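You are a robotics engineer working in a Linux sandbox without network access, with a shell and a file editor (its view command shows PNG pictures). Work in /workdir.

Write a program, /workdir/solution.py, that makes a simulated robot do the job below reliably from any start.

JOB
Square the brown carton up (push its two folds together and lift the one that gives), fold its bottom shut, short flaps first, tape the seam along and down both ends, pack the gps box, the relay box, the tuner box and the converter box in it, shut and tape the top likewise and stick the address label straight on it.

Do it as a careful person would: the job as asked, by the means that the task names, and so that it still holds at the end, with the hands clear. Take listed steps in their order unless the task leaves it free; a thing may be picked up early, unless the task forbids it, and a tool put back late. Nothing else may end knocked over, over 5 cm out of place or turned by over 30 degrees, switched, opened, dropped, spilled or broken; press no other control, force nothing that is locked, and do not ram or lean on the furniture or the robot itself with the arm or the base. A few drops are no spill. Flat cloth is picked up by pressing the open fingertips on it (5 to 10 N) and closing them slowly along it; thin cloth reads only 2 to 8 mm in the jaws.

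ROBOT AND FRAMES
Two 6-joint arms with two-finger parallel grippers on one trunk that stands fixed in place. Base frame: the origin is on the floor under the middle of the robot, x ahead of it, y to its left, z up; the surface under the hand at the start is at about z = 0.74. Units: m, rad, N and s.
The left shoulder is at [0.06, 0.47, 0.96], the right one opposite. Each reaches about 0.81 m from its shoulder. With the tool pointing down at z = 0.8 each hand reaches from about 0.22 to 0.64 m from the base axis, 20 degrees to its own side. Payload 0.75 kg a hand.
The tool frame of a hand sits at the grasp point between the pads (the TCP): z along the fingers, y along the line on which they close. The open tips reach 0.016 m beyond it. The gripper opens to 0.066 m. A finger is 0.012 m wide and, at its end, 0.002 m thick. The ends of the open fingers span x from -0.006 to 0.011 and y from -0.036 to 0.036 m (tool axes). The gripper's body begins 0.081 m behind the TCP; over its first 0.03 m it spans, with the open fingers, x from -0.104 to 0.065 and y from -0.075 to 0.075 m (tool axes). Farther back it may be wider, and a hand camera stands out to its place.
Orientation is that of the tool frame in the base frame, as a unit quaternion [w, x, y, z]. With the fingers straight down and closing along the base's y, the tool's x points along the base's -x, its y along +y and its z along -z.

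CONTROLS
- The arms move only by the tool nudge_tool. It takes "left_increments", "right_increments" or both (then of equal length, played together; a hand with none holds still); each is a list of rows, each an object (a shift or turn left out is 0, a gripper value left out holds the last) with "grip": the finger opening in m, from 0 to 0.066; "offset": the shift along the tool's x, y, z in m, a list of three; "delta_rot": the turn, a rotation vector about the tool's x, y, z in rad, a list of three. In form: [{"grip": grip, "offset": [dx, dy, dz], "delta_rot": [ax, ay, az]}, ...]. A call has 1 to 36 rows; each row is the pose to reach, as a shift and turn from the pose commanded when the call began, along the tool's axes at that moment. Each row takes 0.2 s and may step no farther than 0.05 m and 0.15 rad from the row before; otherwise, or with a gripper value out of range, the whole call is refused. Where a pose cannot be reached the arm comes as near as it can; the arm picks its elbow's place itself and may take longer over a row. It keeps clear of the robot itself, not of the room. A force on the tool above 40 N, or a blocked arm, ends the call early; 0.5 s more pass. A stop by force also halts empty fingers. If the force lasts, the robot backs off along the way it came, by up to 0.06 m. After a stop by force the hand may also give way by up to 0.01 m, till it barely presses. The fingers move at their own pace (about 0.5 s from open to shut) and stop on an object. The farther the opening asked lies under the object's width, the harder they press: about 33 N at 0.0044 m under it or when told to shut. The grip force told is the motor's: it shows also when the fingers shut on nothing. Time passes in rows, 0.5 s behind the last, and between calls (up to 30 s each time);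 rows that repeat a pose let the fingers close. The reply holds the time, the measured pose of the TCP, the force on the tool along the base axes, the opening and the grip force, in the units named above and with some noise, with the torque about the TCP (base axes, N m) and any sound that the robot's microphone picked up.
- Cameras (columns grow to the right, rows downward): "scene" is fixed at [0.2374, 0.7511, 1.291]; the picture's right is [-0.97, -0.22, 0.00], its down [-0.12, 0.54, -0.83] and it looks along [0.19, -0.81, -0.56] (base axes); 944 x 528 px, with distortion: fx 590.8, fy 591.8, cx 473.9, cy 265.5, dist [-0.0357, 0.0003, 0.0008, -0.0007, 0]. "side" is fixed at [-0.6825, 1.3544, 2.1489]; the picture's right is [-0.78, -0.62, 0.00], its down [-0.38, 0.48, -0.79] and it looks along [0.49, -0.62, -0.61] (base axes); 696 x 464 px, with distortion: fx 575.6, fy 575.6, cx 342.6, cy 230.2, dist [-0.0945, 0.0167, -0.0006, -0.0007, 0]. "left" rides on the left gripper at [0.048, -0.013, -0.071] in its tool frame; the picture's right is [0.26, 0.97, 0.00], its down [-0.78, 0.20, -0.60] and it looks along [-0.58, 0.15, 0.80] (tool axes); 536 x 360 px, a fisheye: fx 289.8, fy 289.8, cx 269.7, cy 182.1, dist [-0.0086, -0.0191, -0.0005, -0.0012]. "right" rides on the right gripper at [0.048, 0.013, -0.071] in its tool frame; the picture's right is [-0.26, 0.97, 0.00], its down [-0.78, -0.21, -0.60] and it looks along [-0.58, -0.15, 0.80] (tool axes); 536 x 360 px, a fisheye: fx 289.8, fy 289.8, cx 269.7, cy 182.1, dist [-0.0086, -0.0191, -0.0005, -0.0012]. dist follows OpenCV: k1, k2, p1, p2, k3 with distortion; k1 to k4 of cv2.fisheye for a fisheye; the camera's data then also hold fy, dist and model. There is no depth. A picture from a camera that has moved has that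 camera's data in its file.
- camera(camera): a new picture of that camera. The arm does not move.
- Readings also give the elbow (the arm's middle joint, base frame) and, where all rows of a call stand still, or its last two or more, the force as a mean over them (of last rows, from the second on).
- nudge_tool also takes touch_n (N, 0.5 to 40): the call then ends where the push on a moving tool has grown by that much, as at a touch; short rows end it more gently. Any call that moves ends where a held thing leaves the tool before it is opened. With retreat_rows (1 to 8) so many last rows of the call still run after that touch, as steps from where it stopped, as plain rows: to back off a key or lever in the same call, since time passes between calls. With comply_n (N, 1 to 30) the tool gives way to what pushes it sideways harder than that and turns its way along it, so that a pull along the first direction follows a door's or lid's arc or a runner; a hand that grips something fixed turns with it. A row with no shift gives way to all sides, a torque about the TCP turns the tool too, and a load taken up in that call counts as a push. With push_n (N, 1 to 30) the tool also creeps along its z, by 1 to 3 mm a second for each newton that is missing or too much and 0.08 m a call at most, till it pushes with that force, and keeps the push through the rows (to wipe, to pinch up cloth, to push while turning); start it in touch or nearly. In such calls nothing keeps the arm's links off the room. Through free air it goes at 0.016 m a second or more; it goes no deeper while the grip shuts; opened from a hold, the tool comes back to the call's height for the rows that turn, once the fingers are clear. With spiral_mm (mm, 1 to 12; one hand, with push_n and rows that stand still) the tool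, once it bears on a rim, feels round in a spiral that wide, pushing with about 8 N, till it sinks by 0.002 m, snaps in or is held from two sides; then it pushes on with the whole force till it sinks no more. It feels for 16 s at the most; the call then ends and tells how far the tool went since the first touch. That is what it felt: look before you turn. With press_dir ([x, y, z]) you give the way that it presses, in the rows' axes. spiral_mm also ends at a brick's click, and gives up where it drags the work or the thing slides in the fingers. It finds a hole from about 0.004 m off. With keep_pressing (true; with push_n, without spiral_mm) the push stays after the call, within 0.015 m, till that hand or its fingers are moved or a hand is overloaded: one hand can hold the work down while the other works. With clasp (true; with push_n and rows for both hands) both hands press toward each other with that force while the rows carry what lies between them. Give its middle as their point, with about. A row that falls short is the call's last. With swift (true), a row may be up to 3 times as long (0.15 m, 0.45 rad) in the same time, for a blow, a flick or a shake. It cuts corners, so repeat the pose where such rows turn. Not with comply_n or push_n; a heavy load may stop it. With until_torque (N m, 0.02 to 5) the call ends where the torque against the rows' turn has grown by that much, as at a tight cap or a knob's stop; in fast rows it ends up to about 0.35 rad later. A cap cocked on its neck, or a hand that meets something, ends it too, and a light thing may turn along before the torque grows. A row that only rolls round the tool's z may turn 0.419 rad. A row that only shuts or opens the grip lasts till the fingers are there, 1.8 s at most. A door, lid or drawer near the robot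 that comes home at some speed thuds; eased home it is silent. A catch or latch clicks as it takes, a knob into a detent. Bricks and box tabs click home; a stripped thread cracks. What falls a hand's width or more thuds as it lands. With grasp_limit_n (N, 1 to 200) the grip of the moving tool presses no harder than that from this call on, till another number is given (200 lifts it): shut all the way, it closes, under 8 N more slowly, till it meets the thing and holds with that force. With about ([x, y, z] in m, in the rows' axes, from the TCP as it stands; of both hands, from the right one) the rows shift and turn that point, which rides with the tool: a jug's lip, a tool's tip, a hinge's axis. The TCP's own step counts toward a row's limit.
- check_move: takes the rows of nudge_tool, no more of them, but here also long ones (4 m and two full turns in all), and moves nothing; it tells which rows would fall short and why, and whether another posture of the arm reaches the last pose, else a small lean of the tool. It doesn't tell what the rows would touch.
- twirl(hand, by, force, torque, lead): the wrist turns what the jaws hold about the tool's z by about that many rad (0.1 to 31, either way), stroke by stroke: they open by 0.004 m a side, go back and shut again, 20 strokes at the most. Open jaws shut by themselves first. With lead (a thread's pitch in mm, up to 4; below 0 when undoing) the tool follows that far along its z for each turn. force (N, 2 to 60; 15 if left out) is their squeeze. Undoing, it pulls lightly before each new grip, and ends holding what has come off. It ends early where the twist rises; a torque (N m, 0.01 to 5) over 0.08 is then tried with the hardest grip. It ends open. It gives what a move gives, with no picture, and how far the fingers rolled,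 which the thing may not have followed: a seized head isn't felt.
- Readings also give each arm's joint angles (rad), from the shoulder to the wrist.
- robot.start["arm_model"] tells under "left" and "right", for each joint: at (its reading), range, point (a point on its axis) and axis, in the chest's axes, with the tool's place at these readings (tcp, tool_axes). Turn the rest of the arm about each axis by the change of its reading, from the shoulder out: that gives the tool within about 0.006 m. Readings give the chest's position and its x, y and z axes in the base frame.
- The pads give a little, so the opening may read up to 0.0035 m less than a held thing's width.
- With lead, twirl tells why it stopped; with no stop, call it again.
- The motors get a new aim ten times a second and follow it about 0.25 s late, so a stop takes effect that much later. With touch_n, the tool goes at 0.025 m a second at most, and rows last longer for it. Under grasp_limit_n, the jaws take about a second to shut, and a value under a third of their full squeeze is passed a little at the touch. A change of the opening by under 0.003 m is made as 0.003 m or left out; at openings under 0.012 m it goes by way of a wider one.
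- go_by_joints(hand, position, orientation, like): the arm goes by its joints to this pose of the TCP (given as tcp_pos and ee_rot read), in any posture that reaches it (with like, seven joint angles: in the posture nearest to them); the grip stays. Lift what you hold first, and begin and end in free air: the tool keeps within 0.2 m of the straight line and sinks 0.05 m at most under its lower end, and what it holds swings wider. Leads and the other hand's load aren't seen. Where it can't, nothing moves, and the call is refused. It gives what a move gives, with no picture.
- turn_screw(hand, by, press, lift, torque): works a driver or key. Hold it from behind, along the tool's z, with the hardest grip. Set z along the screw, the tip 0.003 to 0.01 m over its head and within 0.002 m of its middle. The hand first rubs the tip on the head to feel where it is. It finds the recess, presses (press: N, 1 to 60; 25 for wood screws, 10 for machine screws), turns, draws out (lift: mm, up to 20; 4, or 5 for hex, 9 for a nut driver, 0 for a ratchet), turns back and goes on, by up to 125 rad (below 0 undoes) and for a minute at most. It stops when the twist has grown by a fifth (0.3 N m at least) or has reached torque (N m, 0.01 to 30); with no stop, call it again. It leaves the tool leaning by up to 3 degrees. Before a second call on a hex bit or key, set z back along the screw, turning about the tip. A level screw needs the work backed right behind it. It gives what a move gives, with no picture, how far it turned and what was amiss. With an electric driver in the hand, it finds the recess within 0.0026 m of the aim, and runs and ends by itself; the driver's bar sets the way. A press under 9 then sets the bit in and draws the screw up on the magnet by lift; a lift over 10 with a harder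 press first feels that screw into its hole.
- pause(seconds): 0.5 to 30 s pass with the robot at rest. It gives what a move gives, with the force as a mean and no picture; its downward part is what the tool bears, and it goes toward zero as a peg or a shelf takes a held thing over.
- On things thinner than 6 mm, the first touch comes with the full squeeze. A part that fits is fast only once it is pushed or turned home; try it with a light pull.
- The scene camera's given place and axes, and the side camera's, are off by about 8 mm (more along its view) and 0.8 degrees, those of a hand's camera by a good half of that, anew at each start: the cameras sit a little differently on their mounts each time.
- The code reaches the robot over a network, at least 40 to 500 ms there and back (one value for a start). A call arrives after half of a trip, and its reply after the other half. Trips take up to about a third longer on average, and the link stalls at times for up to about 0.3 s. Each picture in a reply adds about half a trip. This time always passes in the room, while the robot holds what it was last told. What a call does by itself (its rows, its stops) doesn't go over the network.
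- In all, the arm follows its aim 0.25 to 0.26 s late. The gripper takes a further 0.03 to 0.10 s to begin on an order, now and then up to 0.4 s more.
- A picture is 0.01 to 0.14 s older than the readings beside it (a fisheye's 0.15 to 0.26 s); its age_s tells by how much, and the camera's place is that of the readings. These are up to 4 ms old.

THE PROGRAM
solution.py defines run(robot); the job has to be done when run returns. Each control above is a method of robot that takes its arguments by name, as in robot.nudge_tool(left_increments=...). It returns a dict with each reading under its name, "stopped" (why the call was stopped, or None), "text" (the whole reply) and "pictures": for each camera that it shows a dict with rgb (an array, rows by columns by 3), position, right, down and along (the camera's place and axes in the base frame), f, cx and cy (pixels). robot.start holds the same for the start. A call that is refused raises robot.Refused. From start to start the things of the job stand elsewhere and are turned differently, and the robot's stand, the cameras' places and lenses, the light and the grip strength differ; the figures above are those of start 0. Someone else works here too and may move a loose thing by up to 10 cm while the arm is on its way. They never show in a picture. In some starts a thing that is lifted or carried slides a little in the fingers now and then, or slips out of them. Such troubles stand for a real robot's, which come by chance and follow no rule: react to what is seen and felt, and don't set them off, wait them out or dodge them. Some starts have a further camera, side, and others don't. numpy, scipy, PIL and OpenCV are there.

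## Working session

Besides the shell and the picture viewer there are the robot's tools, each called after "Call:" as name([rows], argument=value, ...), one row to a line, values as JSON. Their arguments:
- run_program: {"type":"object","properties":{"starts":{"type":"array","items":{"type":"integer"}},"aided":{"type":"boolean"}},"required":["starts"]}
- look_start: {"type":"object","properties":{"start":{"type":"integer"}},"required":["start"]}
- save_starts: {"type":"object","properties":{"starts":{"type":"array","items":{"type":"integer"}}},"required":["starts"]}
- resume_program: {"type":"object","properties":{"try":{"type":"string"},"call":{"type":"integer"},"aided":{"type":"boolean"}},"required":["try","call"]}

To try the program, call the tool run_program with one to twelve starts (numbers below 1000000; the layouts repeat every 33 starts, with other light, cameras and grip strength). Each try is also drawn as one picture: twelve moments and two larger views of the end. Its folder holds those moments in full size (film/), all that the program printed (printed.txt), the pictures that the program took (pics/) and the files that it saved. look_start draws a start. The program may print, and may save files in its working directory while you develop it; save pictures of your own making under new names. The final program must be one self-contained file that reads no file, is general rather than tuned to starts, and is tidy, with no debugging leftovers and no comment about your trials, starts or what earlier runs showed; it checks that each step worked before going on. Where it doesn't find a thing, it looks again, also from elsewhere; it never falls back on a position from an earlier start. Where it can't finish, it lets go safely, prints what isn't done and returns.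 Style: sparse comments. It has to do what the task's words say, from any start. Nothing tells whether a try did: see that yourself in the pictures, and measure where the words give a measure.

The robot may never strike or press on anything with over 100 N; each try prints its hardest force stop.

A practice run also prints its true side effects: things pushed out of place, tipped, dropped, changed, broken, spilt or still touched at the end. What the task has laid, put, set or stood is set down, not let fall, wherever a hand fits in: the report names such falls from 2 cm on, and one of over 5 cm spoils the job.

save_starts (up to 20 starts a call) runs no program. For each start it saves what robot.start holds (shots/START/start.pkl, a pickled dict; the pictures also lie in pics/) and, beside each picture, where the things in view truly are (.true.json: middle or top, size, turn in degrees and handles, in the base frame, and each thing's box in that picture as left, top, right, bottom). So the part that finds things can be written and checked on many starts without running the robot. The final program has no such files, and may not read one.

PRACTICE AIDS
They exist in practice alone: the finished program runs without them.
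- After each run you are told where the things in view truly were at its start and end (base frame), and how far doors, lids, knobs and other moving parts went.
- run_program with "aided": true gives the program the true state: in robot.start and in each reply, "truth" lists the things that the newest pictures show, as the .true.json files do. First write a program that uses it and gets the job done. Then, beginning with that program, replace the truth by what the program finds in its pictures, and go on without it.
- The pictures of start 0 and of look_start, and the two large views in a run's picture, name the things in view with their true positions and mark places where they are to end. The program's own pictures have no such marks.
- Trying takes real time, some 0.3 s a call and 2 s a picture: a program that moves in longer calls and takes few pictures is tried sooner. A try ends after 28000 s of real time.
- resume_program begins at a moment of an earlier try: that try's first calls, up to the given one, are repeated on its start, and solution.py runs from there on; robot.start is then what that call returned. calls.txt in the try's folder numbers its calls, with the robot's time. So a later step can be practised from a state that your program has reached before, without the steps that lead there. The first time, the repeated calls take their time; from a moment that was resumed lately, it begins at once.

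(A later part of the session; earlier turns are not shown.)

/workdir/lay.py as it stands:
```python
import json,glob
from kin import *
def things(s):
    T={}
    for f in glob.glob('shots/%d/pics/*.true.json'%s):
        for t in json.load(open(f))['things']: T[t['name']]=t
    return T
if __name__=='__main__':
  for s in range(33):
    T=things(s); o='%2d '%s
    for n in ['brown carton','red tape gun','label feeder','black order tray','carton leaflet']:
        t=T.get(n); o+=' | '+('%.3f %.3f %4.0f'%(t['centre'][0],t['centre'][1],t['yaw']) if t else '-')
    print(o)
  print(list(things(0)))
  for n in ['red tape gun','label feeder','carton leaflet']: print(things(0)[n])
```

Call:
resume_program(try="142_start56", call=200, aided=true)

```text
start 56: the program ran to its end; ended at 491 s after 38 calls; force stops 0; side effects: none; picture: runs/143_start56/film.png
truly, at the start (base frame, m): brown carton middle [0.362, 0.028, 0.742], turned -66.0 degrees; gps box middle [0.419, 0.431, 0.76], turned -136.0 degrees; brown carton inside top [0.321, 0.01, 0.818], turned -66.0 degrees; relay box middle [0.36, 0.363, 0.757], turned -136.0 degrees; tuner box middle [0.507, 0.345, 0.756], turned -136.0 degrees; converter box middle [0.445, 0.275, 0.762], turned -136.0 degrees; address label middle [0.327, -0.485, 0.815], turned -113.0 degrees; brown carton back bottom flap middle [0.342, -0.145, 0.751], turned to 0.0 degrees (shut 90.0, open 0.0); brown carton back wall middle [0.423, -0.109, 0.751], turned to 178.0 degrees (shut 90.0, open 0.0); brown carton front bottom flap middle [0.281, -0.008, 0.742], turned to 0.0 degrees (shut 90.0, open 0.0); brown carton left bottom flap middle [0.27, 0.026, 0.748], turned to 0.0 degrees (shut 90.0, open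 0.0); brown carton left wall middle [0.348, 0.06, 0.748], turned to 2.0 degrees (shut 90.0, open 0.0); black order tray middle [0.434, 0.351, 0.747], turned -136.0 degrees; brown carton back top flap middle [0.504, -0.073, 0.751], turned to 0.0 degrees (shut 90.0, open 0.0); brown carton front top flap middle [0.444, 0.064, 0.742], turned to 0.0 degrees (shut 90.0, open 0.0); brown carton right top flap middle [0.515, -0.107, 0.744], turned to -0.0 degrees (shut 90.0, open 0.0)
truly, at the end (base frame, m): brown carton middle [0.448, 0.03, 0.792], turned -95.0 degrees; gps box middle [0.419, 0.431, 0.76], turned -136.0 degrees; brown carton inside top [0.371, 0.037, 0.748], turned -95.0 degrees; relay box middle [0.36, 0.363, 0.757], turned -136.0 degrees; tuner box middle [0.507, 0.345, 0.756], turned -136.0 degrees; converter box middle [0.445, 0.275, 0.762], turned -136.0 degrees; address label middle [0.327, -0.485, 0.815], turned -113.0 degrees; brown carton right top flap middle [0.361, -0.076, 0.877], turned to 1.5 degrees (shut 90.0, open 0.0); brown carton left top flap middle [0.381, 0.145, 0.877], turned to 1.5 degrees (shut 90.0, open 0.0); brown carton back top flap middle [0.295, 0.04, 0.881], turned to 1.2 degrees (shut 90.0, open 0.0); brown carton right wall middle [0.361, -0.077, 0.792], turned to 88.5 degrees (shut 90.0, open 0.0); brown carton front top flap middle [0.448, 0.03, 0.881], turned to 0.1 degrees (shut 90.0, open 0.0); brown carton left wall middle [0.381, 0.146, 0.792], turned to 88.5 degrees (shut 90.0, open 0.0); brown carton back wall middle [0.294, 0.04, 0.792], turned to 91.5 degrees (shut 90.0, open 0.0); brown carton right bottom flap middle [0.363, -0.039, 0.746], turned to 90.0 degrees (shut 90.0, open 0.0); brown carton left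 bottom flap middle [0.378, 0.108, 0.746], turned to 90.0 degrees (shut 90.0, open 0.0)
truly, parts that move: brown carton back bottom flap turns from 90 (shut) to 0 (open) degrees: 0 at the start, -0.8 to 90.6 on the way, 90.3 at the end; brown carton back wall turns from 90 (shut) to 0 (open) degrees: 178 at the start, 45 to 178 on the way, 91.5 at the end; brown carton front bottom flap turns from 90 (shut) to 0 (open) degrees: 0 at the start, 0 to 90.5 on the way, 90.3 at the end; brown carton left bottom flap turns from 90 (shut) to 0 (open) degrees: 0 at the start, 0 to 150.8 on the way, 90 at the end; brown carton left wall turns from 90 (shut) to 0 (open) degrees: 2 at the start, 2 to 135 on the way, 88.5 at the end; brown carton back top flap turns from 90 (shut) to 0 (open) degrees: 0 at the start, 0 to 9.5 on the way, 1.2 at the end; brown carton front top flap turns from 90 (shut) to 0 (open) degrees: 0 at the start, -2.2 to 4.2 on the way, 0.1 at the end; brown carton right top flap turns from 90 (shut) to 0 (open) degrees: -0 at the start, -0 to 2.2 on the way, 1.5 at the end
   find taped bottom: ok (1067 .46 .75 .91) err 3,-6,2 -1.1
seen taped bottom [209 t433] l0,0,-1 F-2,2,-2 r2,-1,0 F4,2,2 | kbf=90 fbf=90 lbf=92 lw=88 rbf=93 290,-95,866 y-74 t90
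clasped [214 t445] l-4,-1,-1 F-4,15,4 r-2,2,1 F4,-11,0 | 292,-96,866 y-74 t90
turned [215 t448] l-2,0,0 F-4,10,1 r-2,3,1 F-3,-11,0 | lbf=91 rbf=92 366,-32,959 y-84 t166
   find lying carton: ok (706 .41 .96) (-52 .12 .86 .00) err 3,-8,2 -1.1
seen lying carton [222 t461] l0,-4,-5 F0,0,-2 r0,0,0 F2,3,1 | ktf=1 446,-22,895 y-85 t180
pinched 2.5 2.9 [228 t475] l0,0,0 F0,1,2 r-1,0,-1 F-1,-1,3 | ltf=1 rtf=1 446,-22,896 y-85 t180
carried [229 t480] l-1,0,-1 F-3,3,-1 r0,3,0 F-3,-6,-2 | lbf=90 ltf=0 423,31,858 y-95 t106
foot [230 t481] l-1,-1,1 F2,1,5 r0,1,1 F1,3,10 | ltf=1 rtf=0 423,32,831 y-95 t106
rolled [231 t483] l3,1,-1 F2,-1,4 r4,-1,-1 F1,3,7 | ltf=2 rtf=2 444,30,792 y-95 t90
   find open carton: ok (690 .32 .96) (190 .18 .84) err 7,-4,-1 -0.8
seen open carton [238 t491] l0,1,-1 F2,-2,0 r0,0,-1 F2,4,1 | rbf=90 448,30,792 y-95 t90
```

```bash
cd /workdir; cp job.py job_143.py; ./go; LOW=-0.01 python3 dry.py 1 5 9 | cut -c1-170
```

```text
1 t869 l M12.9@85 q5 2.74@82 r M13.7@854 q5 2.89@392 ymin -0.59@437 gun 12.9 13.2
5 t871 l M12.9@531 q5 2.65@81 r M13.7@861 q5 2.89@391 ymin -0.59@437 gun 12.9 13.2
9 t874 l M13.4@43 q5 2.75@81 r M13.7@864 q5 2.89@392 ymin -0.59@437 gun 12.9 13.2
```

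Call:
run_program(starts=[64,65,66,67,69,70,71,72,74,75,76,77], aided=true)

```text
start 64: the program ran to its end; ended at 1242 s after 549 calls; force stops 0; side effects: none; picture: runs/144_start64/film.png
truly, at the start (base frame, m): brown carton middle [0.388, 0.038, 0.742], turned -103.0 degrees; gps box middle [0.416, 0.272, 0.76], turned 28.0 degrees; brown carton inside top [0.344, 0.048, 0.818], turned -103.0 degrees; relay box middle [0.491, 0.322, 0.757], turned 28.0 degrees; tuner box middle [0.355, 0.379, 0.756], turned 28.0 degrees; converter box middle [0.433, 0.429, 0.762], turned 28.0 degrees; address label middle [0.328, -0.511, 0.815], turned -75.0 degrees; brown carton back wall middle [0.355, -0.108, 0.751], turned to 178.0 degrees (shut 90.0, open 0.0); brown carton left wall middle [0.396, 0.073, 0.748], turned to 2.0 degrees (shut 90.0, open 0.0); brown carton back bottom flap middle [0.269, -0.089, 0.751], turned to 0.0 degrees (shut 90.0, open 0.0); brown carton front bottom flap middle [0.301, 0.058, 0.742], turned to 0.0 degrees (shut 90.0, open 0.0); brown carton left bottom flap middle [0.313, 0.091, 0.748], turned to 0.0 degrees (shut 90.0, open 0.0); brown carton back top flap middle [0.442, -0.127, 0.751], turned to 0.0 degrees (shut 90.0, open 0.0); brown carton front top flap middle [0.475, 0.019, 0.742], turned to 0.0 degrees (shut 90.0, open 0.0); brown carton right bottom flap middle [0.265, -0.124, 0.744], turned to -0.0 degrees (shut 90.0, open 0.0); brown carton left top flap middle [0.478, 0.054, 0.748], turned to 0.0 degrees (shut 90.0, open 0.0)
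truly, at the end (base frame, m): brown carton middle [0.435, 0.008, 0.792], turned -41.0 degrees; gps box middle [0.408, -0.025, 0.759], turned 48.0 degrees; brown carton inside top [0.385, -0.05, 0.748], turned -41.0 degrees; relay box middle [0.355, 0.011, 0.76], turned 140.0 degrees; tuner box middle [0.442, -0.073, 0.759], turned 140.0 degrees; converter box middle [0.407, -0.022, 0.793], turned 139.0 degrees; address label middle [0.403, -0.029, 0.845], turned 49.0 degrees; brown carton left top flap middle [0.327, -0.002, 0.838], turned to 91.1 degrees (shut 90.0, open 0.0); brown carton back top flap middle [0.357, -0.077, 0.843], turned to 90.1 degrees (shut 90.0, open 0.0); brown carton left wall middle [0.299, 0.024, 0.792], turned to 91.3 degrees (shut 90.0, open 0.0); brown carton front top flap middle [0.41, -0.021, 0.843], turned to 90.4 degrees (shut 90.0, open 0.0); brown carton back wall middle [0.332, -0.106, 0.792], turned to 88.7 degrees (shut 90.0, open 0.0); brown carton right top flap middle [0.44, -0.097, 0.837], turned to 92.5 degrees (shut 90.0, open 0.0); brown carton left bottom flap middle [0.327, -0.002, 0.745], turned to 89.7 degrees (shut 90.0, open 0.0); brown carton right wall middle [0.468, -0.122, 0.792], turned to 91.3 degrees (shut 90.0, open 0.0); brown carton back bottom flap middle [0.357, -0.077, 0.742], turned to 90.0 degrees (shut 90.0, open 0.0)
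truly, parts that move: brown carton back wall turns from 90 (shut) to 0 (open) degrees: 178 at the start, 45 to 178 on the way, 88.7 at the end; brown carton left wall turns from 90 (shut) to 0 (open) degrees: 2 at the start, 2 to 135 on the way, 91.3 at the end; brown carton back bottom flap turns from 90 (shut) to 0 (open) degrees: 0 at the start, 0 to 90.5 on the way, 90 at the end; brown carton front bottom flap turns from 90 (shut) to 0 (open) degrees: 0 at the start, -2.1 to 90.4 on the way, 90 at the end; brown carton left bottom flap turns from 90 (shut) to 0 (open) degrees: 0 at the start, -0.5 to 148.1 on the way, 89.7 at the end; brown carton back top flap turns from 90 (shut) to 0 (open) degrees: 0 at the start, -0.1 to 90.4 on the way, 90.1 at the end; brown carton front top flap turns from 90 (shut) to 0 (open) degrees: 0 at the start, -1.4 to 90.5 on the way, 90.4 at the end; brown carton right bottom flap turns from 90 (shut) to 0 (open) degrees: -0 at the start, -1 to 148.2 on the way, 89.7 at the end

start 65: the program ran to its end; ended at 1334 s after 634 calls; force stops 0; side effects: none; picture: runs/144_start65/film.png
truly, at the start (base frame, m): brown carton middle [0.465, 0.042, 0.742], turned -97.0 degrees; gps box middle [0.502, 0.463, 0.76], turned -139.0 degrees; brown carton inside top [0.421, 0.048, 0.818], turned -97.0 degrees; relay box middle [0.439, 0.398, 0.757], turned -139.0 degrees; tuner box middle [0.585, 0.372, 0.756], turned -139.0 degrees; converter box middle [0.519, 0.306, 0.762], turned -139.0 degrees; address label middle [0.424, -0.515, 0.815], turned -81.0 degrees; black order tray middle [0.512, 0.382, 0.747], turned -139.0 degrees; brown carton back bottom flap middle [0.358, -0.095, 0.751], turned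 to 0.0 degrees (shut 90.0, open 0.0); brown carton front bottom flap middle [0.377, 0.054, 0.742], turned to 0.0 degrees (shut 90.0, open 0.0); brown carton left bottom flap middle [0.386, 0.088, 0.748], turned to 0.0 degrees (shut 90.0, open 0.0); brown carton back wall middle [0.446, -0.106, 0.751], turned to 178.0 degrees (shut 90.0, open 0.0); brown carton left wall middle [0.47, 0.077, 0.748], turned to 2.0 degrees (shut 90.0, open 0.0); brown carton left top flap middle [0.554, 0.066, 0.748], turned to 0.0 degrees (shut 90.0, open 0.0); brown carton back top flap middle [0.534, -0.118, 0.751], turned to 0.0 degrees (shut 90.0, open 0.0); brown carton front top flap middle [0.554, 0.031, 0.742], turned to 0.0 degrees (shut 90.0, open 0.0)
truly, at the end (base frame, m): brown carton middle [0.443, -0.008, 0.792], turned -41.0 degrees; gps box middle [0.418, -0.035, 0.759], turned -132.0 degrees; brown carton inside top [0.392, -0.065, 0.748], turned -41.0 degrees; relay box middle [0.371, -0.006, 0.76], turned -40.0 degrees; tuner box middle [0.444, -0.087, 0.759], turned -41.0 degrees; converter box middle [0.42, -0.037, 0.793], turned -41.0 degrees; address label middle [0.406, -0.041, 0.845], turned 49.0 degrees; brown carton left top flap middle [0.333, -0.016, 0.839], turned to 90.3 degrees (shut 90.0, open 0.0); brown carton back top flap middle [0.362, -0.091, 0.843], turned to 90.1 degrees (shut 90.0, open 0.0); brown carton left wall middle [0.306, 0.01, 0.792], turned to 92.0 degrees (shut 90.0, open 0.0); brown carton front top flap middle [0.417, -0.036, 0.843], turned to 90.3 degrees (shut 90.0, open 0.0); brown carton back wall middle [0.337, -0.119, 0.792], turned to 88.0 degrees (shut 90.0, open 0.0); brown carton right top flap middle [0.446, -0.111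, 0.838], turned to 91.0 degrees (shut 90.0, open 0.0); brown carton left bottom flap middle [0.333, -0.016, 0.745], turned to 89.7 degrees (shut 90.0, open 0.0); brown carton right wall middle [0.474, -0.137, 0.792], turned to 92.0 degrees (shut 90.0, open 0.0); brown carton back bottom flap middle [0.362, -0.091, 0.742], turned to 90.0 degrees (shut 90.0, open 0.0)
truly, parts that move: brown carton back bottom flap turns from 90 (shut) to 0 (open) degrees: 0 at the start, -0.2 to 90.4 on the way, 90 at the end; brown carton front bottom flap turns from 90 (shut) to 0 (open) degrees: 0 at the start, -1.1 to 90.4 on the way, 90 at the end; brown carton left bottom flap turns from 90 (shut) to 0 (open) degrees: 0 at the start, -0.6 to 147.8 on the way, 89.7 at the end; brown carton back wall turns from 90 (shut) to 0 (open) degrees: 178 at the start, 45 to 178 on the way, 88 at the end; brown carton left wall turns from 90 (shut) to 0 (open) degrees: 2 at the start, 2 to 135 on the way, 92 at the end; brown carton left top flap turns from 90 (shut) to 0 (open) degrees: 0 at the start, -2.1 to 149 on the way, 90.3 at the end; brown carton back top flap turns from 90 (shut) to 0 (open) degrees: 0 at the start, -0.3 to 90.4 on the way, 90.1 at the end; brown carton front top flap turns from 90 (shut) to 0 (open) degrees: 0 at the start, -1.5 to 90.4 on the way, 90.3 at the end

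start 66: the program ran to its end; ended at 968 s after 501 calls; force stops 0; side effects: none; picture: runs/144_start66/film.png
truly, at the start (base frame, m): brown carton middle [0.408, -0.013, 0.742], turned -90.0 degrees; gps box middle [0.335, 0.333, 0.76], turned -81.0 degrees; brown carton inside top [0.363, -0.013, 0.818], turned -90.0 degrees; relay box middle [0.357, 0.245, 0.757], turned -81.0 degrees; tuner box middle [0.456, 0.355, 0.756], turned -81.0 degrees; converter box middle [0.477, 0.264, 0.762], turned -81.0 degrees; address label middle [0.342, -0.528, 0.815], turned -90.0 degrees; brown carton back bottom flap middle [0.319, -0.163, 0.751], turned to 0.0 degrees (shut 90.0, open 0.0); black order tray middle [0.409, 0.299, 0.747], turned -81.0 degrees; brown carton front bottom flap middle [0.319, -0.013, 0.742], turned to 0.0 degrees (shut 90.0, open 0.0); brown carton left bottom flap middle [0.323, 0.022, 0.748], turned to 0.0 degrees (shut 90.0, open 0.0); brown carton back wall middle [0.408, -0.163, 0.751], turned to 178.0 degrees (shut 90.0, open 0.0); brown carton left wall middle [0.408, 0.022, 0.748], turned to 2.0 degrees (shut 90.0, open 0.0); brown carton back top flap middle [0.497, -0.163, 0.751], turned to 0.0 degrees (shut 90.0, open 0.0); brown carton front top flap middle [0.497, -0.013, 0.742], turned to 0.0 degrees (shut 90.0, open 0.0); brown carton left top flap middle [0.493, 0.022, 0.748], turned to 0.0 degrees (shut 90.0, open 0.0)
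truly, at the end (base frame, m): brown carton middle [0.452, 0.001, 0.792], turned -42.0 degrees; gps box middle [0.429, -0.03, 0.759], turned 49.0 degrees; brown carton inside top [0.4, -0.056, 0.748], turned -42.0 degrees; relay box middle [0.376, 0.002, 0.76], turned -39.0 degrees; tuner box middle [0.457, -0.082, 0.759], turned -43.0 degrees; converter box middle [0.427, -0.033, 0.793], turned -42.0 degrees; address label middle [0.42, -0.032, 0.845], turned 49.0 degrees; brown carton left top flap middle [0.347, -0.006, 0.835], turned to 96.8 degrees (shut 90.0, open 0.0); brown carton back top flap middle [0.376, -0.086, 0.843], turned to 90.4 degrees (shut 90.0, open 0.0); brown carton left wall middle [0.318, 0.019, 0.792], turned to 89.0 degrees (shut 90.0, open 0.0); brown carton front top flap middle [0.426, -0.027, 0.843], turned to 90.7 degrees (shut 90.0, open 0.0); brown carton back wall middle [0.35, -0.114, 0.792], turned to 91.0 degrees (shut 90.0, open 0.0); brown carton right top flap middle [0.455, -0.107, 0.836], turned to 94.5 degrees (shut 90.0, open 0.0); brown carton left bottom flap middle [0.347, -0.006, 0.745], turned to 89.7 degrees (shut 90.0, open 0.0); brown carton right wall middle [0.483, -0.132, 0.792], turned to 89.0 degrees (shut 90.0, open 0.0); brown carton back bottom flap middle [0.376, -0.086, 0.742], turned to 90.0 degrees (shut 90.0, open 0.0)
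truly, parts that move: brown carton back bottom flap turns from 90 (shut) to 0 (open) degrees: 0 at the start, 0 to 90.6 on the way, 90 at the end; brown carton front bottom flap turns from 90 (shut) to 0 (open) degrees: 0 at the start, -0.6 to 90.5 on the way, 90 at the end; brown carton left bottom flap turns from 90 (shut) to 0 (open) degrees: 0 at the start, 0 to 149.7 on the way, 89.7 at the end; brown carton back wall turns from 90 (shut) to 0 (open) degrees: 178 at the start, 45 to 178 on the way, 91 at the end; brown carton left wall turns from 90 (shut) to 0 (open) degrees: 2 at the start, 2 to 135 on the way, 89 at the end; brown carton back top flap turns from 90 (shut) to 0 (open) degrees: 0 at the start, -0.8 to 90.7 on the way, 90.4 at the end; brown carton front top flap turns from 90 (shut) to 0 (open) degrees: 0 at the start, -1.8 to 90.9 on the way, 90.7 at the end; brown carton left top flap turns from 90 (shut) to 0 (open) degrees: 0 at the start, 0 to 148.4 on the way, 96.8 at the end

start 67: the program ran to its end; ended at 767 s after 362 calls; force stops 0; side effects: none; picture: runs/144_start67/film.png
truly, at the start (base frame, m): brown carton middle [0.462, 0.041, 0.742], turned -86.0 degrees; gps box middle [0.508, 0.296, 0.76], turned 106.0 degrees; brown carton inside top [0.418, 0.038, 0.818], turned -86.0 degrees; relay box middle [0.475, 0.381, 0.757], turned 106.0 degrees; tuner box middle [0.39, 0.26, 0.756], turned 106.0 degrees; converter box middle [0.358, 0.347, 0.762], turned 106.0 degrees; address label middle [0.334, -0.519, 0.815], turned -104.0 degrees; brown carton back bottom flap middle [0.385, -0.115, 0.751], turned to 0.0 degrees (shut 90.0, open 0.0); black order tray middle [0.43, 0.321, 0.747],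 turned 106.0 degrees; brown carton left bottom flap middle [0.375, 0.07, 0.748], turned to 0.0 degrees (shut 90.0, open 0.0); brown carton back wall middle [0.474, -0.108, 0.751], turned to 178.0 degrees (shut 90.0, open 0.0); brown carton front bottom flap middle [0.373, 0.034, 0.742], turned to 0.0 degrees (shut 90.0, open 0.0); brown carton left wall middle [0.459, 0.076, 0.748], turned to 2.0 degrees (shut 90.0, open 0.0); brown carton left top flap middle [0.544, 0.083, 0.748], turned to 0.0 degrees (shut 90.0, open 0.0); brown carton back top flap middle [0.562, -0.101, 0.751], turned to 0.0 degrees (shut 90.0, open 0.0); red tape gun middle [0.431, -0.304, 0.769], turned -2.0 degrees
truly, at the end (base frame, m): brown carton middle [0.454, 0.032, 0.792], turned -97.0 degrees; gps box middle [0.414, 0.027, 0.76], turned 173.0 degrees; brown carton inside top [0.378, 0.042, 0.748], turned -97.0 degrees; relay box middle [0.481, 0.392, 0.757], turned 108.0 degrees; tuner box middle [0.39, 0.26, 0.756], turned 106.0 degrees; converter box middle [0.358, 0.347, 0.762], turned 106.0 degrees; address label middle [0.334, -0.519, 0.815], turned -104.0 degrees; brown carton back top flap middle [0.303, 0.052, 0.881], turned to 1.1 degrees (shut 90.0, open 0.0); brown carton left top flap middle [0.391, 0.141, 0.875], turned to 18.3 degrees (shut 90.0, open 0.0); brown carton right top flap middle [0.364, -0.069, 0.877], turned to 0.1 degrees (shut 90.0, open 0.0); brown carton front top flap middle [0.454, 0.032, 0.881], turned to 0.3 degrees (shut 90.0, open 0.0); brown carton back wall middle [0.302, 0.052, 0.792], turned to 90.1 degrees (shut 90.0, open 0.0); brown carton left wall middle [0.393, 0.153, 0.792], turned to 89.9 degrees (shut 90.0, open 0.0); brown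 carton right wall middle [0.364, -0.069, 0.792], turned to 89.9 degrees (shut 90.0, open 0.0); brown carton left bottom flap middle [0.388, 0.115, 0.748], turned to 94.2 degrees (shut 90.0, open 0.0); brown carton back bottom flap middle [0.34, 0.047, 0.742], turned to 90.6 degrees (shut 90.0, open 0.0)
truly, parts that move: brown carton back bottom flap turns from 90 (shut) to 0 (open) degrees: 0 at the start, -1.2 to 91.2 on the way, 90.6 at the end; brown carton left bottom flap turns from 90 (shut) to 0 (open) degrees: 0 at the start, 0 to 150.5 on the way, 94.2 at the end; brown carton back wall turns from 90 (shut) to 0 (open) degrees: 178 at the start, 45 to 178 on the way, 90.1 at the end; brown carton front bottom flap turns from 90 (shut) to 0 (open) degrees: 0 at the start, -1.2 to 91.2 on the way, 90.6 at the end; brown carton left wall turns from 90 (shut) to 0 (open) degrees: 2 at the start, 2 to 135 on the way, 89.9 at the end; brown carton left top flap turns from 90 (shut) to 0 (open) degrees: 0 at the start, 0 to 50.9 on the way, 18.3 at the end; brown carton back top flap turns from 90 (shut) to 0 (open) degrees: 0 at the start, 0 to 4.9 on the way, 1.1 at the end; brown carton front top flap turns from 90 (shut) to 0 (open) degrees: 0 at the start, -0.7 to 2.9 on the way, 0.3 at the end
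   at [ 60. 361.  17.] 108.0 0
   inside green blue 0.034 green 0.000 orange 0.000 red 0.000
['465,run', '1862,run', '1819,fill', '1681,pack'] <run_path>.Failed: the relay box could not be packed

start 69: the program ran to its end; ended at 1171 s after 506 calls; force stops 0; side effects: none; picture: runs/144_start69/film.png
truly, at the start (base frame, m): brown carton middle [0.408, -0.013, 0.742], turned -90.0 degrees; gps box middle [0.491, 0.372, 0.76], turned 149.0 degrees; brown carton inside top [0.363, -0.013, 0.818], turned -90.0 degrees; relay box middle [0.41, 0.412, 0.757], turned 149.0 degrees; tuner box middle [0.429, 0.265, 0.756], turned 149.0 degrees; converter box middle [0.346, 0.307, 0.762], turned 149.0 degrees; address label middle [0.342, -0.528, 0.815], turned -90.0 degrees; black order tray middle [0.417, 0.337, 0.747], turned 149.0 degrees; brown carton front bottom flap middle [0.319, -0.013, 0.742], turned to 0.0 degrees (shut 90.0, open 0.0); brown carton left bottom flap middle [0.323, 0.022, 0.748], turned to 0.0 degrees (shut 90.0, open 0.0); brown carton back bottom flap middle [0.319, -0.163, 0.751], turned to 0.0 degrees (shut 90.0, open 0.0); brown carton left wall middle [0.408, 0.022, 0.748], turned to 2.0 degrees (shut 90.0, open 0.0); brown carton back wall middle [0.408, -0.163, 0.751], turned to 178.0 degrees (shut 90.0, open 0.0); blue cloth middle [0.731, 0.375, 0.762], its own corners [[0.65, 0.414, 0.749], [0.675, 0.384, 0.741], [0.777, 0.276, 0.741], [0.723, 0.457, 0.746]], 21% lying open; brown carton left top flap middle [0.493, 0.022, 0.748], turned to 0.0 degrees (shut 90.0, open 0.0); brown carton front top flap middle [0.497, -0.013, 0.742], turned to 0.0 degrees (shut 90.0, open 0.0)
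truly, at the end (base frame, m): brown carton middle [0.451, 0.0, 0.792], turned -45.0 degrees; gps box middle [0.418, -0.029, 0.759], turned -134.0 degrees; brown carton inside top [0.397, -0.055, 0.748], turned -45.0 degrees; relay box middle [0.372, 0.014, 0.76], turned 137.0 degrees; tuner box middle [0.449, -0.08, 0.759], turned 135.0 degrees; converter box middle [0.417, -0.027, 0.793], turned 135.0 degrees; address label middle [0.418, -0.03, 0.845], turned 44.0 degrees; brown carton left top flap middle [0.342, -0.002, 0.838], turned to 91.2 degrees (shut 90.0, open 0.0); brown carton back top flap middle [0.366, -0.079, 0.843], turned to 90.1 degrees (shut 90.0, open 0.0); brown carton left wall middle [0.316, 0.026, 0.792], turned to 91.7 degrees (shut 90.0, open 0.0); brown carton front top flap middle [0.424, -0.027, 0.843], turned to 90.4 degrees (shut 90.0, open 0.0); brown carton back wall middle [0.339, -0.106, 0.792], turned to 88.3 degrees (shut 90.0, open 0.0); brown carton right top flap middle [0.448, -0.104, 0.837], turned to 93.0 degrees (shut 90.0, open 0.0); brown carton left bottom flap middle [0.342, -0.002, 0.745], turned to 89.7 degrees (shut 90.0, open 0.0); brown carton right wall middle [0.474, -0.132, 0.792], turned to 91.7 degrees (shut 90.0, open 0.0); brown carton back bottom flap middle [0.366, -0.079, 0.742], turned to 90.0 degrees (shut 90.0, open 0.0)
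truly, parts that move: brown carton front bottom flap turns from 90 (shut) to 0 (open) degrees: 0 at the start, 0 to 90.4 on the way, 90 at the end; brown carton left bottom flap turns from 90 (shut) to 0 (open) degrees: 0 at the start, 0 to 150.7 on the way, 89.7 at the end; brown carton back bottom flap turns from 90 (shut) to 0 (open) degrees: 0 at the start, -0.9 to 90.5 on the way, 90 at the end; brown carton left wall turns from 90 (shut) to 0 (open) degrees: 2 at the start, 2 to 135 on the way, 91.7 at the end; brown carton back wall turns from 90 (shut) to 0 (open) degrees: 178 at the start, 45 to 178 on the way, 88.3 at the end; brown carton left top flap turns from 90 (shut) to 0 (open) degrees: 0 at the start, -0.7 to 149.1 on the way, 91.2 at the end; brown carton front top flap turns from 90 (shut) to 0 (open) degrees: 0 at the start, -1.4 to 90.5 on the way, 90.4 at the end; brown carton back top flap turns from 90 (shut) to 0 (open) degrees: 0 at the start, -0.8 to 90.4 on the way, 90.1 at the end

start 70: the program ran to its end; ended at 1051 s after 486 calls; force stops 0; side effects: none; picture: runs/144_start70/film.png
truly, at the start (base frame, m): brown carton middle [0.407, 0.009, 0.742], turned -67.0 degrees; gps box middle [0.373, 0.245, 0.76], turned -9.0 degrees; brown carton inside top [0.366, -0.009, 0.818], turned -67.0 degrees; relay box middle [0.463, 0.239, 0.757], turned -9.0 degrees; tuner box middle [0.389, 0.367, 0.756], turned -9.0 degrees; converter box middle [0.482, 0.359, 0.762], turned -9.0 degrees; address label middle [0.326, -0.479, 0.815], turned -83.0 degrees; black order tray middle [0.428, 0.305, 0.747], turned -9.0 degrees; brown carton left wall middle [0.393, 0.041, 0.748], turned to 2.0 degrees (shut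 90.0, open 0.0); brown carton left top flap middle [0.471, 0.075, 0.748], turned to 0.0 degrees (shut 90.0, open 0.0); brown carton left bottom flap middle [0.315, 0.007, 0.748], turned to 0.0 degrees (shut 90.0, open 0.0); brown carton front bottom flap middle [0.326, -0.026, 0.742], turned to 0.0 degrees (shut 90.0, open 0.0); brown carton front top flap middle [0.489, 0.044, 0.742], turned to 0.0 degrees (shut 90.0, open 0.0); brown carton back bottom flap middle [0.385, -0.164, 0.751], turned to 0.0 degrees (shut 90.0, open 0.0); brown carton back wall middle [0.467, -0.129, 0.751], turned to 178.0 degrees (shut 90.0, open 0.0); brown carton back top flap middle [0.548, -0.093, 0.751], turned to 0.0 degrees (shut 90.0, open 0.0)
truly, at the end (base frame, m): brown carton middle [0.445, -0.007, 0.792], turned -44.0 degrees; gps box middle [0.422, -0.033, 0.759], turned 47.0 degrees; brown carton inside top [0.392, -0.062, 0.748], turned -44.0 degrees; relay box middle [0.362, -0.002, 0.76], turned 137.0 degrees; tuner box middle [0.444, -0.089, 0.759], turned 137.0 degrees; converter box middle [0.411, -0.042, 0.793], turned 137.0 degrees; address label middle [0.41, -0.042, 0.845], turned 47.0 degrees; brown carton left top flap middle [0.338, -0.011, 0.837], turned to 93.4 degrees (shut 90.0, open 0.0); brown carton back top flap middle [0.364, -0.089, 0.843], turned to 90.3 degrees (shut 90.0, open 0.0); brown carton left wall middle [0.311, 0.016, 0.792], turned to 90.4 degrees (shut 90.0, open 0.0); brown carton back wall middle [0.337, -0.116, 0.792], turned to 89.6 degrees (shut 90.0, open 0.0); brown carton front top flap middle [0.419, -0.034, 0.843], turned to 90.6 degrees (shut 90.0, open 0.0); brown carton right top flap middle [0.445, -0.113, 0.836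], turned to 94.4 degrees (shut 90.0, open 0.0); brown carton left bottom flap middle [0.338, -0.011, 0.745], turned to 89.7 degrees (shut 90.0, open 0.0); brown carton right wall middle [0.472, -0.14, 0.792], turned to 90.4 degrees (shut 90.0, open 0.0); brown carton back bottom flap middle [0.364, -0.089, 0.742], turned to 90.0 degrees (shut 90.0, open 0.0)
truly, parts that move: brown carton left wall turns from 90 (shut) to 0 (open) degrees: 2 at the start, 2 to 135 on the way, 90.4 at the end; brown carton left top flap turns from 90 (shut) to 0 (open) degrees: 0 at the start, -0.6 to 149 on the way, 93.4 at the end; brown carton left bottom flap turns from 90 (shut) to 0 (open) degrees: 0 at the start, 0 to 150.1 on the way, 89.7 at the end; brown carton front bottom flap turns from 90 (shut) to 0 (open) degrees: 0 at the start, -0.8 to 90.7 on the way, 90 at the end; brown carton front top flap turns from 90 (shut) to 0 (open) degrees: 0 at the start, -1.4 to 90.8 on the way, 90.6 at the end; brown carton back bottom flap turns from 90 (shut) to 0 (open) degrees: 0 at the start, 0 to 90.8 on the way, 90 at the end; brown carton back wall turns from 90 (shut) to 0 (open) degrees: 178 at the start, 45 to 178 on the way, 89.6 at the end; brown carton back top flap turns from 90 (shut) to 0 (open) degrees: 0 at the start, 0 to 90.7 on the way, 90.3 at the end

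start 71: the program ran to its end; ended at 974 s after 480 calls; force stops 0; side effects: none; picture: runs/144_start71/film.png
truly, at the start (base frame, m): brown carton middle [0.408, 0.037, 0.742], turned -90.0 degrees; gps box middle [0.357, 0.411, 0.76], turned -86.0 degrees; brown carton inside top [0.363, 0.037, 0.818], turned -90.0 degrees; relay box middle [0.371, 0.322, 0.757], turned -86.0 degrees; tuner box middle [0.479, 0.423, 0.756], turned -86.0 degrees; converter box middle [0.493, 0.331, 0.762], turned -86.0 degrees; address label middle [0.342, -0.478, 0.815], turned -90.0 degrees; brown carton back bottom flap middle [0.319, -0.113, 0.751], turned to 0.0 degrees (shut 90.0, open 0.0); brown carton back wall middle [0.408, -0.113, 0.751], turned to 178.0 degrees (shut 90.0, open 0.0); brown carton front bottom flap middle [0.319, 0.037, 0.742], turned to 0.0 degrees (shut 90.0, open 0.0); brown carton left bottom flap middle [0.323, 0.072, 0.748], turned to 0.0 degrees (shut 90.0, open 0.0); brown carton back top flap middle [0.497, -0.113, 0.751], turned to 0.0 degrees (shut 90.0, open 0.0); brown carton left wall middle [0.408, 0.072, 0.748], turned to 2.0 degrees (shut 90.0, open 0.0); brown carton front top flap middle [0.497, 0.037, 0.742], turned to 0.0 degrees (shut 90.0, open 0.0); brown carton left top flap middle [0.493, 0.072, 0.748], turned to 0.0 degrees (shut 90.0, open 0.0); black order tray middle [0.428, 0.371, 0.747], turned -86.0 degrees
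truly, at the end (base frame, m): brown carton middle [0.453, -0.004, 0.792], turned -46.0 degrees; gps box middle [0.43, -0.032, 0.759], turned 45.0 degrees; brown carton inside top [0.398, -0.057, 0.748], turned -46.0 degrees; relay box middle [0.378, 0.004, 0.76], turned -44.0 degrees; tuner box middle [0.455, -0.081, 0.759], turned -46.0 degrees; converter box middle [0.426, -0.035, 0.793], turned -46.0 degrees; address label middle [0.417, -0.036, 0.845], turned 44.0 degrees; brown carton left top flap middle [0.348, -0.004, 0.837], turned to 93.1 degrees (shut 90.0, open 0.0); brown carton back top flap middle [0.372, -0.086, 0.843], turned to 90.2 degrees (shut 90.0, open 0.0); brown carton left wall middle [0.321, 0.023, 0.792], turned to 88.6 degrees (shut 90.0, open 0.0); brown carton front top flap middle [0.425, -0.03, 0.843], turned to 90.5 degrees (shut 90.0, open 0.0); brown carton back wall middle [0.345, -0.113, 0.792], turned to 91.4 degrees (shut 90.0, open 0.0); brown carton right top flap middle [0.449, -0.112, 0.838], turned to 91.7 degrees (shut 90.0, open 0.0); brown carton left bottom flap middle [0.348, -0.004, 0.745], turned to 89.7 degrees (shut 90.0, open 0.0); brown carton right wall middle [0.476, -0.139, 0.792], turned to 88.6 degrees (shut 90.0, open 0.0); brown carton back bottom flap middle [0.372, -0.086, 0.742], turned to 90.0 degrees (shut 90.0, open 0.0)
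truly, parts that move: brown carton back bottom flap turns from 90 (shut) to 0 (open) degrees: 0 at the start, 0 to 90.5 on the way, 90 at the end; brown carton back wall turns from 90 (shut) to 0 (open) degrees: 178 at the start, 45 to 178 on the way, 91.4 at the end; brown carton front bottom flap turns from 90 (shut) to 0 (open) degrees: 0 at the start, -1.4 to 90.5 on the way, 90 at the end; brown carton left bottom flap turns from 90 (shut) to 0 (open) degrees: 0 at the start, 0 to 148.3 on the way, 89.7 at the end; brown carton back top flap turns from 90 (shut) to 0 (open) degrees: 0 at the start, -1.4 to 90.5 on the way, 90.2 at the end; brown carton left wall turns from 90 (shut) to 0 (open) degrees: 2 at the start, 2 to 135 on the way, 88.6 at the end; brown carton front top flap turns from 90 (shut) to 0 (open) degrees: 0 at the start, -1.7 to 90.6 on the way, 90.5 at the end; brown carton left top flap turns from 90 (shut) to 0 (open) degrees: 0 at the start, -0.2 to 149 on the way, 93.1 at the end

start 72: the program ran to its end; ended at 1149 s after 513 calls; force stops 0; side effects: none; picture: runs/144_start72/film.png
truly, at the start (base frame, m): brown carton middle [0.452, 0.061, 0.742], turned -92.0 degrees; gps box middle [0.571, 0.326, 0.76], turned 72.0 degrees; brown carton inside top [0.407, 0.063, 0.818], turned -92.0 degrees; relay box middle [0.592, 0.414, 0.757], turned 72.0 degrees; tuner box middle [0.454, 0.362, 0.756], turned 72.0 degrees; converter box middle [0.476, 0.452, 0.762], turned 72.0 degrees; address label middle [0.421, -0.525, 0.815], turned -96.0 degrees; brown carton back bottom flap middle [0.357, -0.085, 0.751], turned to 0.0 degrees (shut 90.0, open 0.0); brown carton back wall middle [0.446, -0.089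, 0.751], turned to 178.0 degrees (shut 90.0, open 0.0); black order tray middle [0.521, 0.39, 0.747], turned 72.0 degrees; brown carton front bottom flap middle [0.363, 0.065, 0.742], turned to 0.0 degrees (shut 90.0, open 0.0); brown carton left bottom flap middle [0.368, 0.099, 0.748], turned to 0.0 degrees (shut 90.0, open 0.0); brown carton left wall middle [0.453, 0.096, 0.748], turned to 2.0 degrees (shut 90.0, open 0.0); brown carton back top flap middle [0.534, -0.092, 0.751], turned to 0.0 degrees (shut 90.0, open 0.0); brown carton front top flap middle [0.54, 0.058, 0.742], turned to 0.0 degrees (shut 90.0, open 0.0); brown carton left top flap middle [0.538, 0.093, 0.748], turned to 0.0 degrees (shut 90.0, open 0.0)
truly, at the end (base frame, m): brown carton middle [0.451, 0.005, 0.792], turned -46.0 degrees; gps box middle [0.421, -0.029, 0.759], turned 46.0 degrees; brown carton inside top [0.396, -0.048, 0.748], turned -46.0 degrees; tuner box middle [0.452, -0.08, 0.759], turned 134.0 degrees; converter box middle [0.424, -0.028, 0.793], turned 134.0 degrees; address label middle [0.422, -0.029, 0.845], turned 46.0 degrees; brown carton left top flap middle [0.348, 0.003, 0.839], turned to 90.4 degrees (shut 90.0, open 0.0); brown carton back top flap middle [0.373, -0.08, 0.843], turned to 90.0 degrees (shut 90.0, open 0.0); brown carton left wall middle [0.32, 0.03, 0.792], turned to 87.5 degrees (shut 90.0, open 0.0); brown carton front top flap middle [0.424, -0.022, 0.843], turned to 90.3 degrees (shut 90.0, open 0.0); brown carton back wall middle [0.345, -0.106, 0.792], turned to 92.5 degrees (shut 90.0, open 0.0); brown carton right top flap middle [0.448, -0.105, 0.839], turned to 90.1 degrees (shut 90.0, open 0.0); brown carton left bottom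 flap middle [0.348, 0.003, 0.745], turned to 89.7 degrees (shut 90.0, open 0.0); brown carton right wall middle [0.476, -0.131, 0.792], turned to 87.5 degrees (shut 90.0, open 0.0); brown carton back bottom flap middle [0.373, -0.08, 0.742], turned to 90.0 degrees (shut 90.0, open 0.0); brown carton front bottom flap middle [0.424, -0.022, 0.742], turned to 90.0 degrees (shut 90.0, open 0.0)
truly, parts that move: brown carton back bottom flap turns from 90 (shut) to 0 (open) degrees: 0 at the start, -1 to 90.4 on the way, 90 at the end; brown carton back wall turns from 90 (shut) to 0 (open) degrees: 178 at the start, 45 to 178 on the way, 92.5 at the end; brown carton front bottom flap turns from 90 (shut) to 0 (open) degrees: 0 at the start, 0 to 90.3 on the way, 90 at the end; brown carton left bottom flap turns from 90 (shut) to 0 (open) degrees: 0 at the start, -0.7 to 147.8 on the way, 89.7 at the end; brown carton left wall turns from 90 (shut) to 0 (open) degrees: 2 at the start, 2 to 135 on the way, 87.5 at the end; brown carton back top flap turns from 90 (shut) to 0 (open) degrees: 0 at the start, 0 to 90.4 on the way, 90 at the end; brown carton front top flap turns from 90 (shut) to 0 (open) degrees: 0 at the start, -1.5 to 90.4 on the way, 90.3 at the end; brown carton left top flap turns from 90 (shut) to 0 (open) degrees: 0 at the start, -0.3 to 149.2 on the way, 90.4 at the end

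start 74: the program ran to its end; ended at 1248 s after 530 calls; force stops 0; side effects: none; picture: runs/144_start74/film.png
truly, at the start (base frame, m): brown carton middle [0.479, 0.06, 0.742], turned -84.0 degrees; gps box middle [0.557, 0.285, 0.76], turned 75.0 degrees; brown carton inside top [0.435, 0.056, 0.818], turned -84.0 degrees; relay box middle [0.573, 0.374, 0.757], turned 75.0 degrees; tuner box middle [0.437, 0.314, 0.756], turned 75.0 degrees; converter box middle [0.455, 0.406, 0.762], turned 75.0 degrees; address label middle [0.444, -0.521, 0.815], turned -84.0 degrees; black order tray middle [0.503, 0.346, 0.747], turned 75.0 degrees; brown carton left wall middle [0.476, 0.095, 0.748], turned to 2.0 degrees (shut 90.0, open 0.0); brown carton back bottom flap middle [0.405, -0.098, 0.751], turned to 0.0 degrees (shut 90.0, open 0.0); brown carton left bottom flap middle [0.391, 0.087, 0.748], turned to 0.0 degrees (shut 90.0, open 0.0); brown carton left top flap middle [0.56, 0.104, 0.748], turned to 0.0 degrees (shut 90.0, open 0.0); brown carton front bottom flap middle [0.391, 0.052, 0.742], turned to 0.0 degrees (shut 90.0, open 0.0); brown carton front top flap middle [0.567, 0.069, 0.742], turned to 0.0 degrees (shut 90.0, open 0.0); brown carton back wall middle [0.494, -0.089, 0.751], turned to 178.0 degrees (shut 90.0, open 0.0); brown carton back top flap middle [0.582, -0.08, 0.751], turned to 0.0 degrees (shut 90.0, open 0.0)
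truly, at the end (base frame, m): brown carton middle [0.446, -0.007, 0.792], turned -36.0 degrees; gps box middle [0.431, -0.033, 0.759], turned -126.0 degrees; brown carton inside top [0.401, -0.069, 0.748], turned -36.0 degrees; relay box middle [0.375, -0.008, 0.76], turned 144.0 degrees; tuner box middle [0.46, -0.084, 0.759], turned 145.0 degrees; converter box middle [0.423, -0.038, 0.793], turned 143.0 degrees; address label middle [0.412, -0.042, 0.845], turned 54.0 degrees; brown carton left top flap middle [0.338, -0.025, 0.839], turned to 90.4 degrees (shut 90.0, open 0.0); brown carton back top flap middle [0.373, -0.097, 0.843], turned to 90.1 degrees (shut 90.0, open 0.0); brown carton left wall middle [0.308, -0.001, 0.792], turned to 92.0 degrees (shut 90.0, open 0.0); brown carton front top flap middle [0.423, -0.038, 0.843], turned to 90.4 degrees (shut 90.0, open 0.0); brown carton back wall middle [0.351, -0.128, 0.792], turned to 88.0 degrees (shut 90.0, open 0.0); brown carton right top flap middle [0.459, -0.11, 0.838], turned to 92.0 degrees (shut 90.0, open 0.0); brown carton left bottom flap middle [0.338, -0.025, 0.745], turned to 89.7 degrees (shut 90.0, open 0.0); brown carton back bottom flap middle [0.373, -0.097, 0.742], turned to 90.0 degrees (shut 90.0, open 0.0); brown carton right wall middle [0.489, -0.134, 0.792], turned to 92.0 degrees (shut 90.0, open 0.0)
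truly, parts that move: brown carton left wall turns from 90 (shut) to 0 (open) degrees: 2 at the start, 2 to 135 on the way, 92 at the end; brown carton back bottom flap turns from 90 (shut) to 0 (open) degrees: 0 at the start, -0.2 to 90.4 on the way, 90 at the end; brown carton left bottom flap turns from 90 (shut) to 0 (open) degrees: 0 at the start, 0 to 148 on the way, 89.7 at the end; brown carton left top flap turns from 90 (shut) to 0 (open) degrees: 0 at the start, -0.8 to 145.9 on the way, 90.4 at the end; brown carton front bottom flap turns from 90 (shut) to 0 (open) degrees: 0 at the start, -0.5 to 90.4 on the way, 90 at the end; brown carton front top flap turns from 90 (shut) to 0 (open) degrees: 0 at the start, -1.5 to 90.4 on the way, 90.4 at the end; brown carton back wall turns from 90 (shut) to 0 (open) degrees: 178 at the start, 45 to 178 on the way, 88 at the end; brown carton back top flap turns from 90 (shut) to 0 (open) degrees: 0 at the start, -5.7 to 90.4 on the way, 90.1 at the end

start 75: the program ran to its end; ended at 1145 s after 510 calls; force stops 0; side effects: none; picture: runs/144_start75/film.png
truly, at the start (base frame, m): brown carton middle [0.496, 0.02, 0.742], turned -86.0 degrees; gps box middle [0.508, 0.242, 0.76], turned 17.0 degrees; brown carton inside top [0.452, 0.017, 0.818], turned -86.0 degrees; relay box middle [0.592, 0.275, 0.757], turned 17.0 degrees; tuner box middle [0.47, 0.359, 0.756], turned 17.0 degrees; converter box middle [0.558, 0.392, 0.762], turned 17.0 degrees; address label middle [0.41, -0.482, 0.815], turned -100.0 degrees; brown carton back bottom flap middle [0.418, -0.135, 0.751], turned to 0.0 degrees (shut 90.0, open 0.0); brown carton front bottom flap middle [0.407,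 0.014, 0.742], turned to 0.0 degrees (shut 90.0, open 0.0); brown carton left bottom flap middle [0.409, 0.049, 0.748], turned to 0.0 degrees (shut 90.0, open 0.0); brown carton back wall middle [0.506, -0.129, 0.751], turned to 178.0 degrees (shut 90.0, open 0.0); brown carton left wall middle [0.494, 0.055, 0.748], turned to 2.0 degrees (shut 90.0, open 0.0); brown carton back top flap middle [0.595, -0.123, 0.751], turned to 0.0 degrees (shut 90.0, open 0.0); brown carton front top flap middle [0.585, 0.026, 0.742], turned to 0.0 degrees (shut 90.0, open 0.0); black order tray middle [0.532, 0.32, 0.747], turned 17.0 degrees; brown carton left top flap middle [0.578, 0.061, 0.748], turned to 0.0 degrees (shut 90.0, open 0.0)
truly, at the end (base frame, m): brown carton middle [0.447, 0.001, 0.792], turned -41.0 degrees; gps box middle [0.42, -0.027, 0.759], turned 49.0 degrees; brown carton inside top [0.397, -0.057, 0.748], turned -41.0 degrees; relay box middle [0.368, 0.007, 0.76], turned 139.0 degrees; tuner box middle [0.447, -0.078, 0.759], turned 138.0 degrees; converter box middle [0.421, -0.03, 0.793], turned 140.0 degrees; address label middle [0.413, -0.032, 0.845], turned 48.0 degrees; brown carton left top flap middle [0.338, -0.008, 0.839], turned to 90.4 degrees (shut 90.0, open 0.0); brown carton back top flap middle [0.368, -0.083, 0.843], turned to 90.1 degrees (shut 90.0, open 0.0); brown carton left wall middle [0.31, 0.018, 0.792], turned to 91.9 degrees (shut 90.0, open 0.0); brown carton front top flap middle [0.422, -0.028, 0.843], turned to 90.4 degrees (shut 90.0, open 0.0); brown carton back wall middle [0.343, -0.112, 0.792], turned to 88.1 degrees (shut 90.0, open 0.0); brown carton right top flap middle [0.452, -0.102, 0.838], turned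 to 91.9 degrees (shut 90.0, open 0.0); brown carton left bottom flap middle [0.338, -0.008, 0.745], turned to 89.7 degrees (shut 90.0, open 0.0); brown carton right wall middle [0.48, -0.128, 0.792], turned to 91.9 degrees (shut 90.0, open 0.0); brown carton back bottom flap middle [0.368, -0.083, 0.742], turned to 90.0 degrees (shut 90.0, open 0.0)
truly, parts that move: brown carton back bottom flap turns from 90 (shut) to 0 (open) degrees: 0 at the start, -0.1 to 90.4 on the way, 90 at the end; brown carton front bottom flap turns from 90 (shut) to 0 (open) degrees: 0 at the start, -0.7 to 90.4 on the way, 90 at the end; brown carton left bottom flap turns from 90 (shut) to 0 (open) degrees: 0 at the start, 0 to 147.4 on the way, 89.7 at the end; brown carton back wall turns from 90 (shut) to 0 (open) degrees: 178 at the start, 45 to 178 on the way, 88.1 at the end; brown carton left wall turns from 90 (shut) to 0 (open) degrees: 2 at the start, 2 to 135 on the way, 91.9 at the end; brown carton back top flap turns from 90 (shut) to 0 (open) degrees: 0 at the start, -5.8 to 90.4 on the way, 90.1 at the end; brown carton front top flap turns from 90 (shut) to 0 (open) degrees: 0 at the start, -1.6 to 90.4 on the way, 90.4 at the end; brown carton left top flap turns from 90 (shut) to 0 (open) degrees: 0 at the start, -0.6 to 146 on the way, 90.4 at the end

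start 76: the program ran to its end; ended at 1076 s after 581 calls; force stops 0; side effects: none; picture: runs/144_start76/film.png
truly, at the start (base frame, m): brown carton middle [0.401, 0.036, 0.742], turned -80.0 degrees; gps box middle [0.456, 0.405, 0.76], turned -167.0 degrees; brown carton inside top [0.357, 0.028, 0.818], turned -80.0 degrees; relay box middle [0.37, 0.376, 0.757], turned -167.0 degrees; tuner box middle [0.486, 0.285, 0.756], turned -167.0 degrees; converter box middle [0.397, 0.258, 0.762], turned -167.0 degrees; address label middle [0.373, -0.498, 0.815], turned -95.0 degrees; brown carton back bottom flap middle [0.341, -0.127, 0.751], turned to 0.0 degrees (shut 90.0, open 0.0); brown carton front bottom flap middle [0.314, 0.02, 0.742], turned to 0.0 degrees (shut 90.0, open 0.0); brown carton back wall middle [0.428, -0.111, 0.751], turned to 178.0 degrees (shut 90.0, open 0.0); black order tray middle [0.427, 0.328, 0.747], turned -167.0 degrees; brown carton left bottom flap middle [0.311, 0.055, 0.748], turned to 0.0 degrees (shut 90.0, open 0.0); brown carton left wall middle [0.395, 0.071, 0.748], turned to 2.0 degrees (shut 90.0, open 0.0); brown carton back top flap middle [0.516, -0.095, 0.751], turned to 0.0 degrees (shut 90.0, open 0.0); brown carton left top flap middle [0.478, 0.086, 0.748], turned to 0.0 degrees (shut 90.0, open 0.0); brown carton front top flap middle [0.488, 0.052, 0.742], turned to 0.0 degrees (shut 90.0, open 0.0)
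truly, at the end (base frame, m): brown carton middle [0.438, -0.013, 0.792], turned -44.0 degrees; gps box middle [0.399, -0.042, 0.759], turned -134.0 degrees; brown carton inside top [0.385, -0.068, 0.748], turned -44.0 degrees; relay box middle [0.349, -0.008, 0.76], turned -41.0 degrees; tuner box middle [0.425, -0.093, 0.759], turned -47.0 degrees; converter box middle [0.403, -0.047, 0.793], turned -42.0 degrees; address label middle [0.373, -0.498, 0.815], turned -95.0 degrees; brown carton back top flap middle [0.349, -0.098, 0.866], turned to 53.3 degrees (shut 90.0, open 0.0); brown carton left top flap middle [0.329, -0.017, 0.839], turned to 89.8 degrees (shut 90.0, open 0.0); brown carton front top flap middle [0.417, -0.035, 0.866], turned to 53.3 degrees (shut 90.0, open 0.0); brown carton left wall middle [0.302, 0.011, 0.792], turned to 92.1 degrees (shut 90.0, open 0.0); brown carton back wall middle [0.328, -0.12, 0.792], turned to 87.9 degrees (shut 90.0, open 0.0); brown carton right top flap middle [0.437, -0.116, 0.838], turned to 91.3 degrees (shut 90.0, open 0.0); brown carton left bottom flap middle [0.329, -0.017, 0.745], turned to 89.7 degrees (shut 90.0, open 0.0); brown carton right wall middle [0.463, -0.144, 0.792], turned to 92.1 degrees (shut 90.0, open 0.0); brown carton back bottom flap middle [0.354, -0.092, 0.742], turned to 90.0 degrees (shut 90.0, open 0.0)
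truly, parts that move: brown carton back bottom flap turns from 90 (shut) to 0 (open) degrees: 0 at the start, -0.1 to 90.4 on the way, 90 at the end; brown carton front bottom flap turns from 90 (shut) to 0 (open) degrees: 0 at the start, -0.2 to 90.3 on the way, 90 at the end; brown carton back wall turns from 90 (shut) to 0 (open) degrees: 178 at the start, 45 to 178 on the way, 87.9 at the end; brown carton left bottom flap turns from 90 (shut) to 0 (open) degrees: 0 at the start, -0.9 to 148.7 on the way, 89.7 at the end; brown carton left wall turns from 90 (shut) to 0 (open) degrees: 2 at the start, 2 to 135 on the way, 92.1 at the end; brown carton back top flap turns from 90 (shut) to 0 (open) degrees: 0 at the start, -0.3 to 90.4 on the way, 53.3 at the end; brown carton left top flap turns from 90 (shut) to 0 (open) degrees: 0 at the start, -1.2 to 148.2 on the way, 89.8 at the end; brown carton front top flap turns from 90 (shut) to 0 (open) degrees: 0 at the start, -1 to 90.4 on the way, 53.3 at the end
   find taped top: AJAR TOP (246 .27 .90 .00) (1233 .60 .90) (555 .28 .88) err 7,4,-1 1.4 TRULY tucked top
seen ajar top [581 t1076] l-3,-1,-1 F-2,3,-1 r0,1,-1 F-1,-3,-2 | ktf=53 ftf=53
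['465,run', '1862,run', '1824,make_top', '1609,close'] <run_path>.Failed: the tape does not hold the top shut

start 77: the program ran to its end; ended at 1145 s after 568 calls; force stops 0; side effects: none; picture: runs/144_start77/film.png
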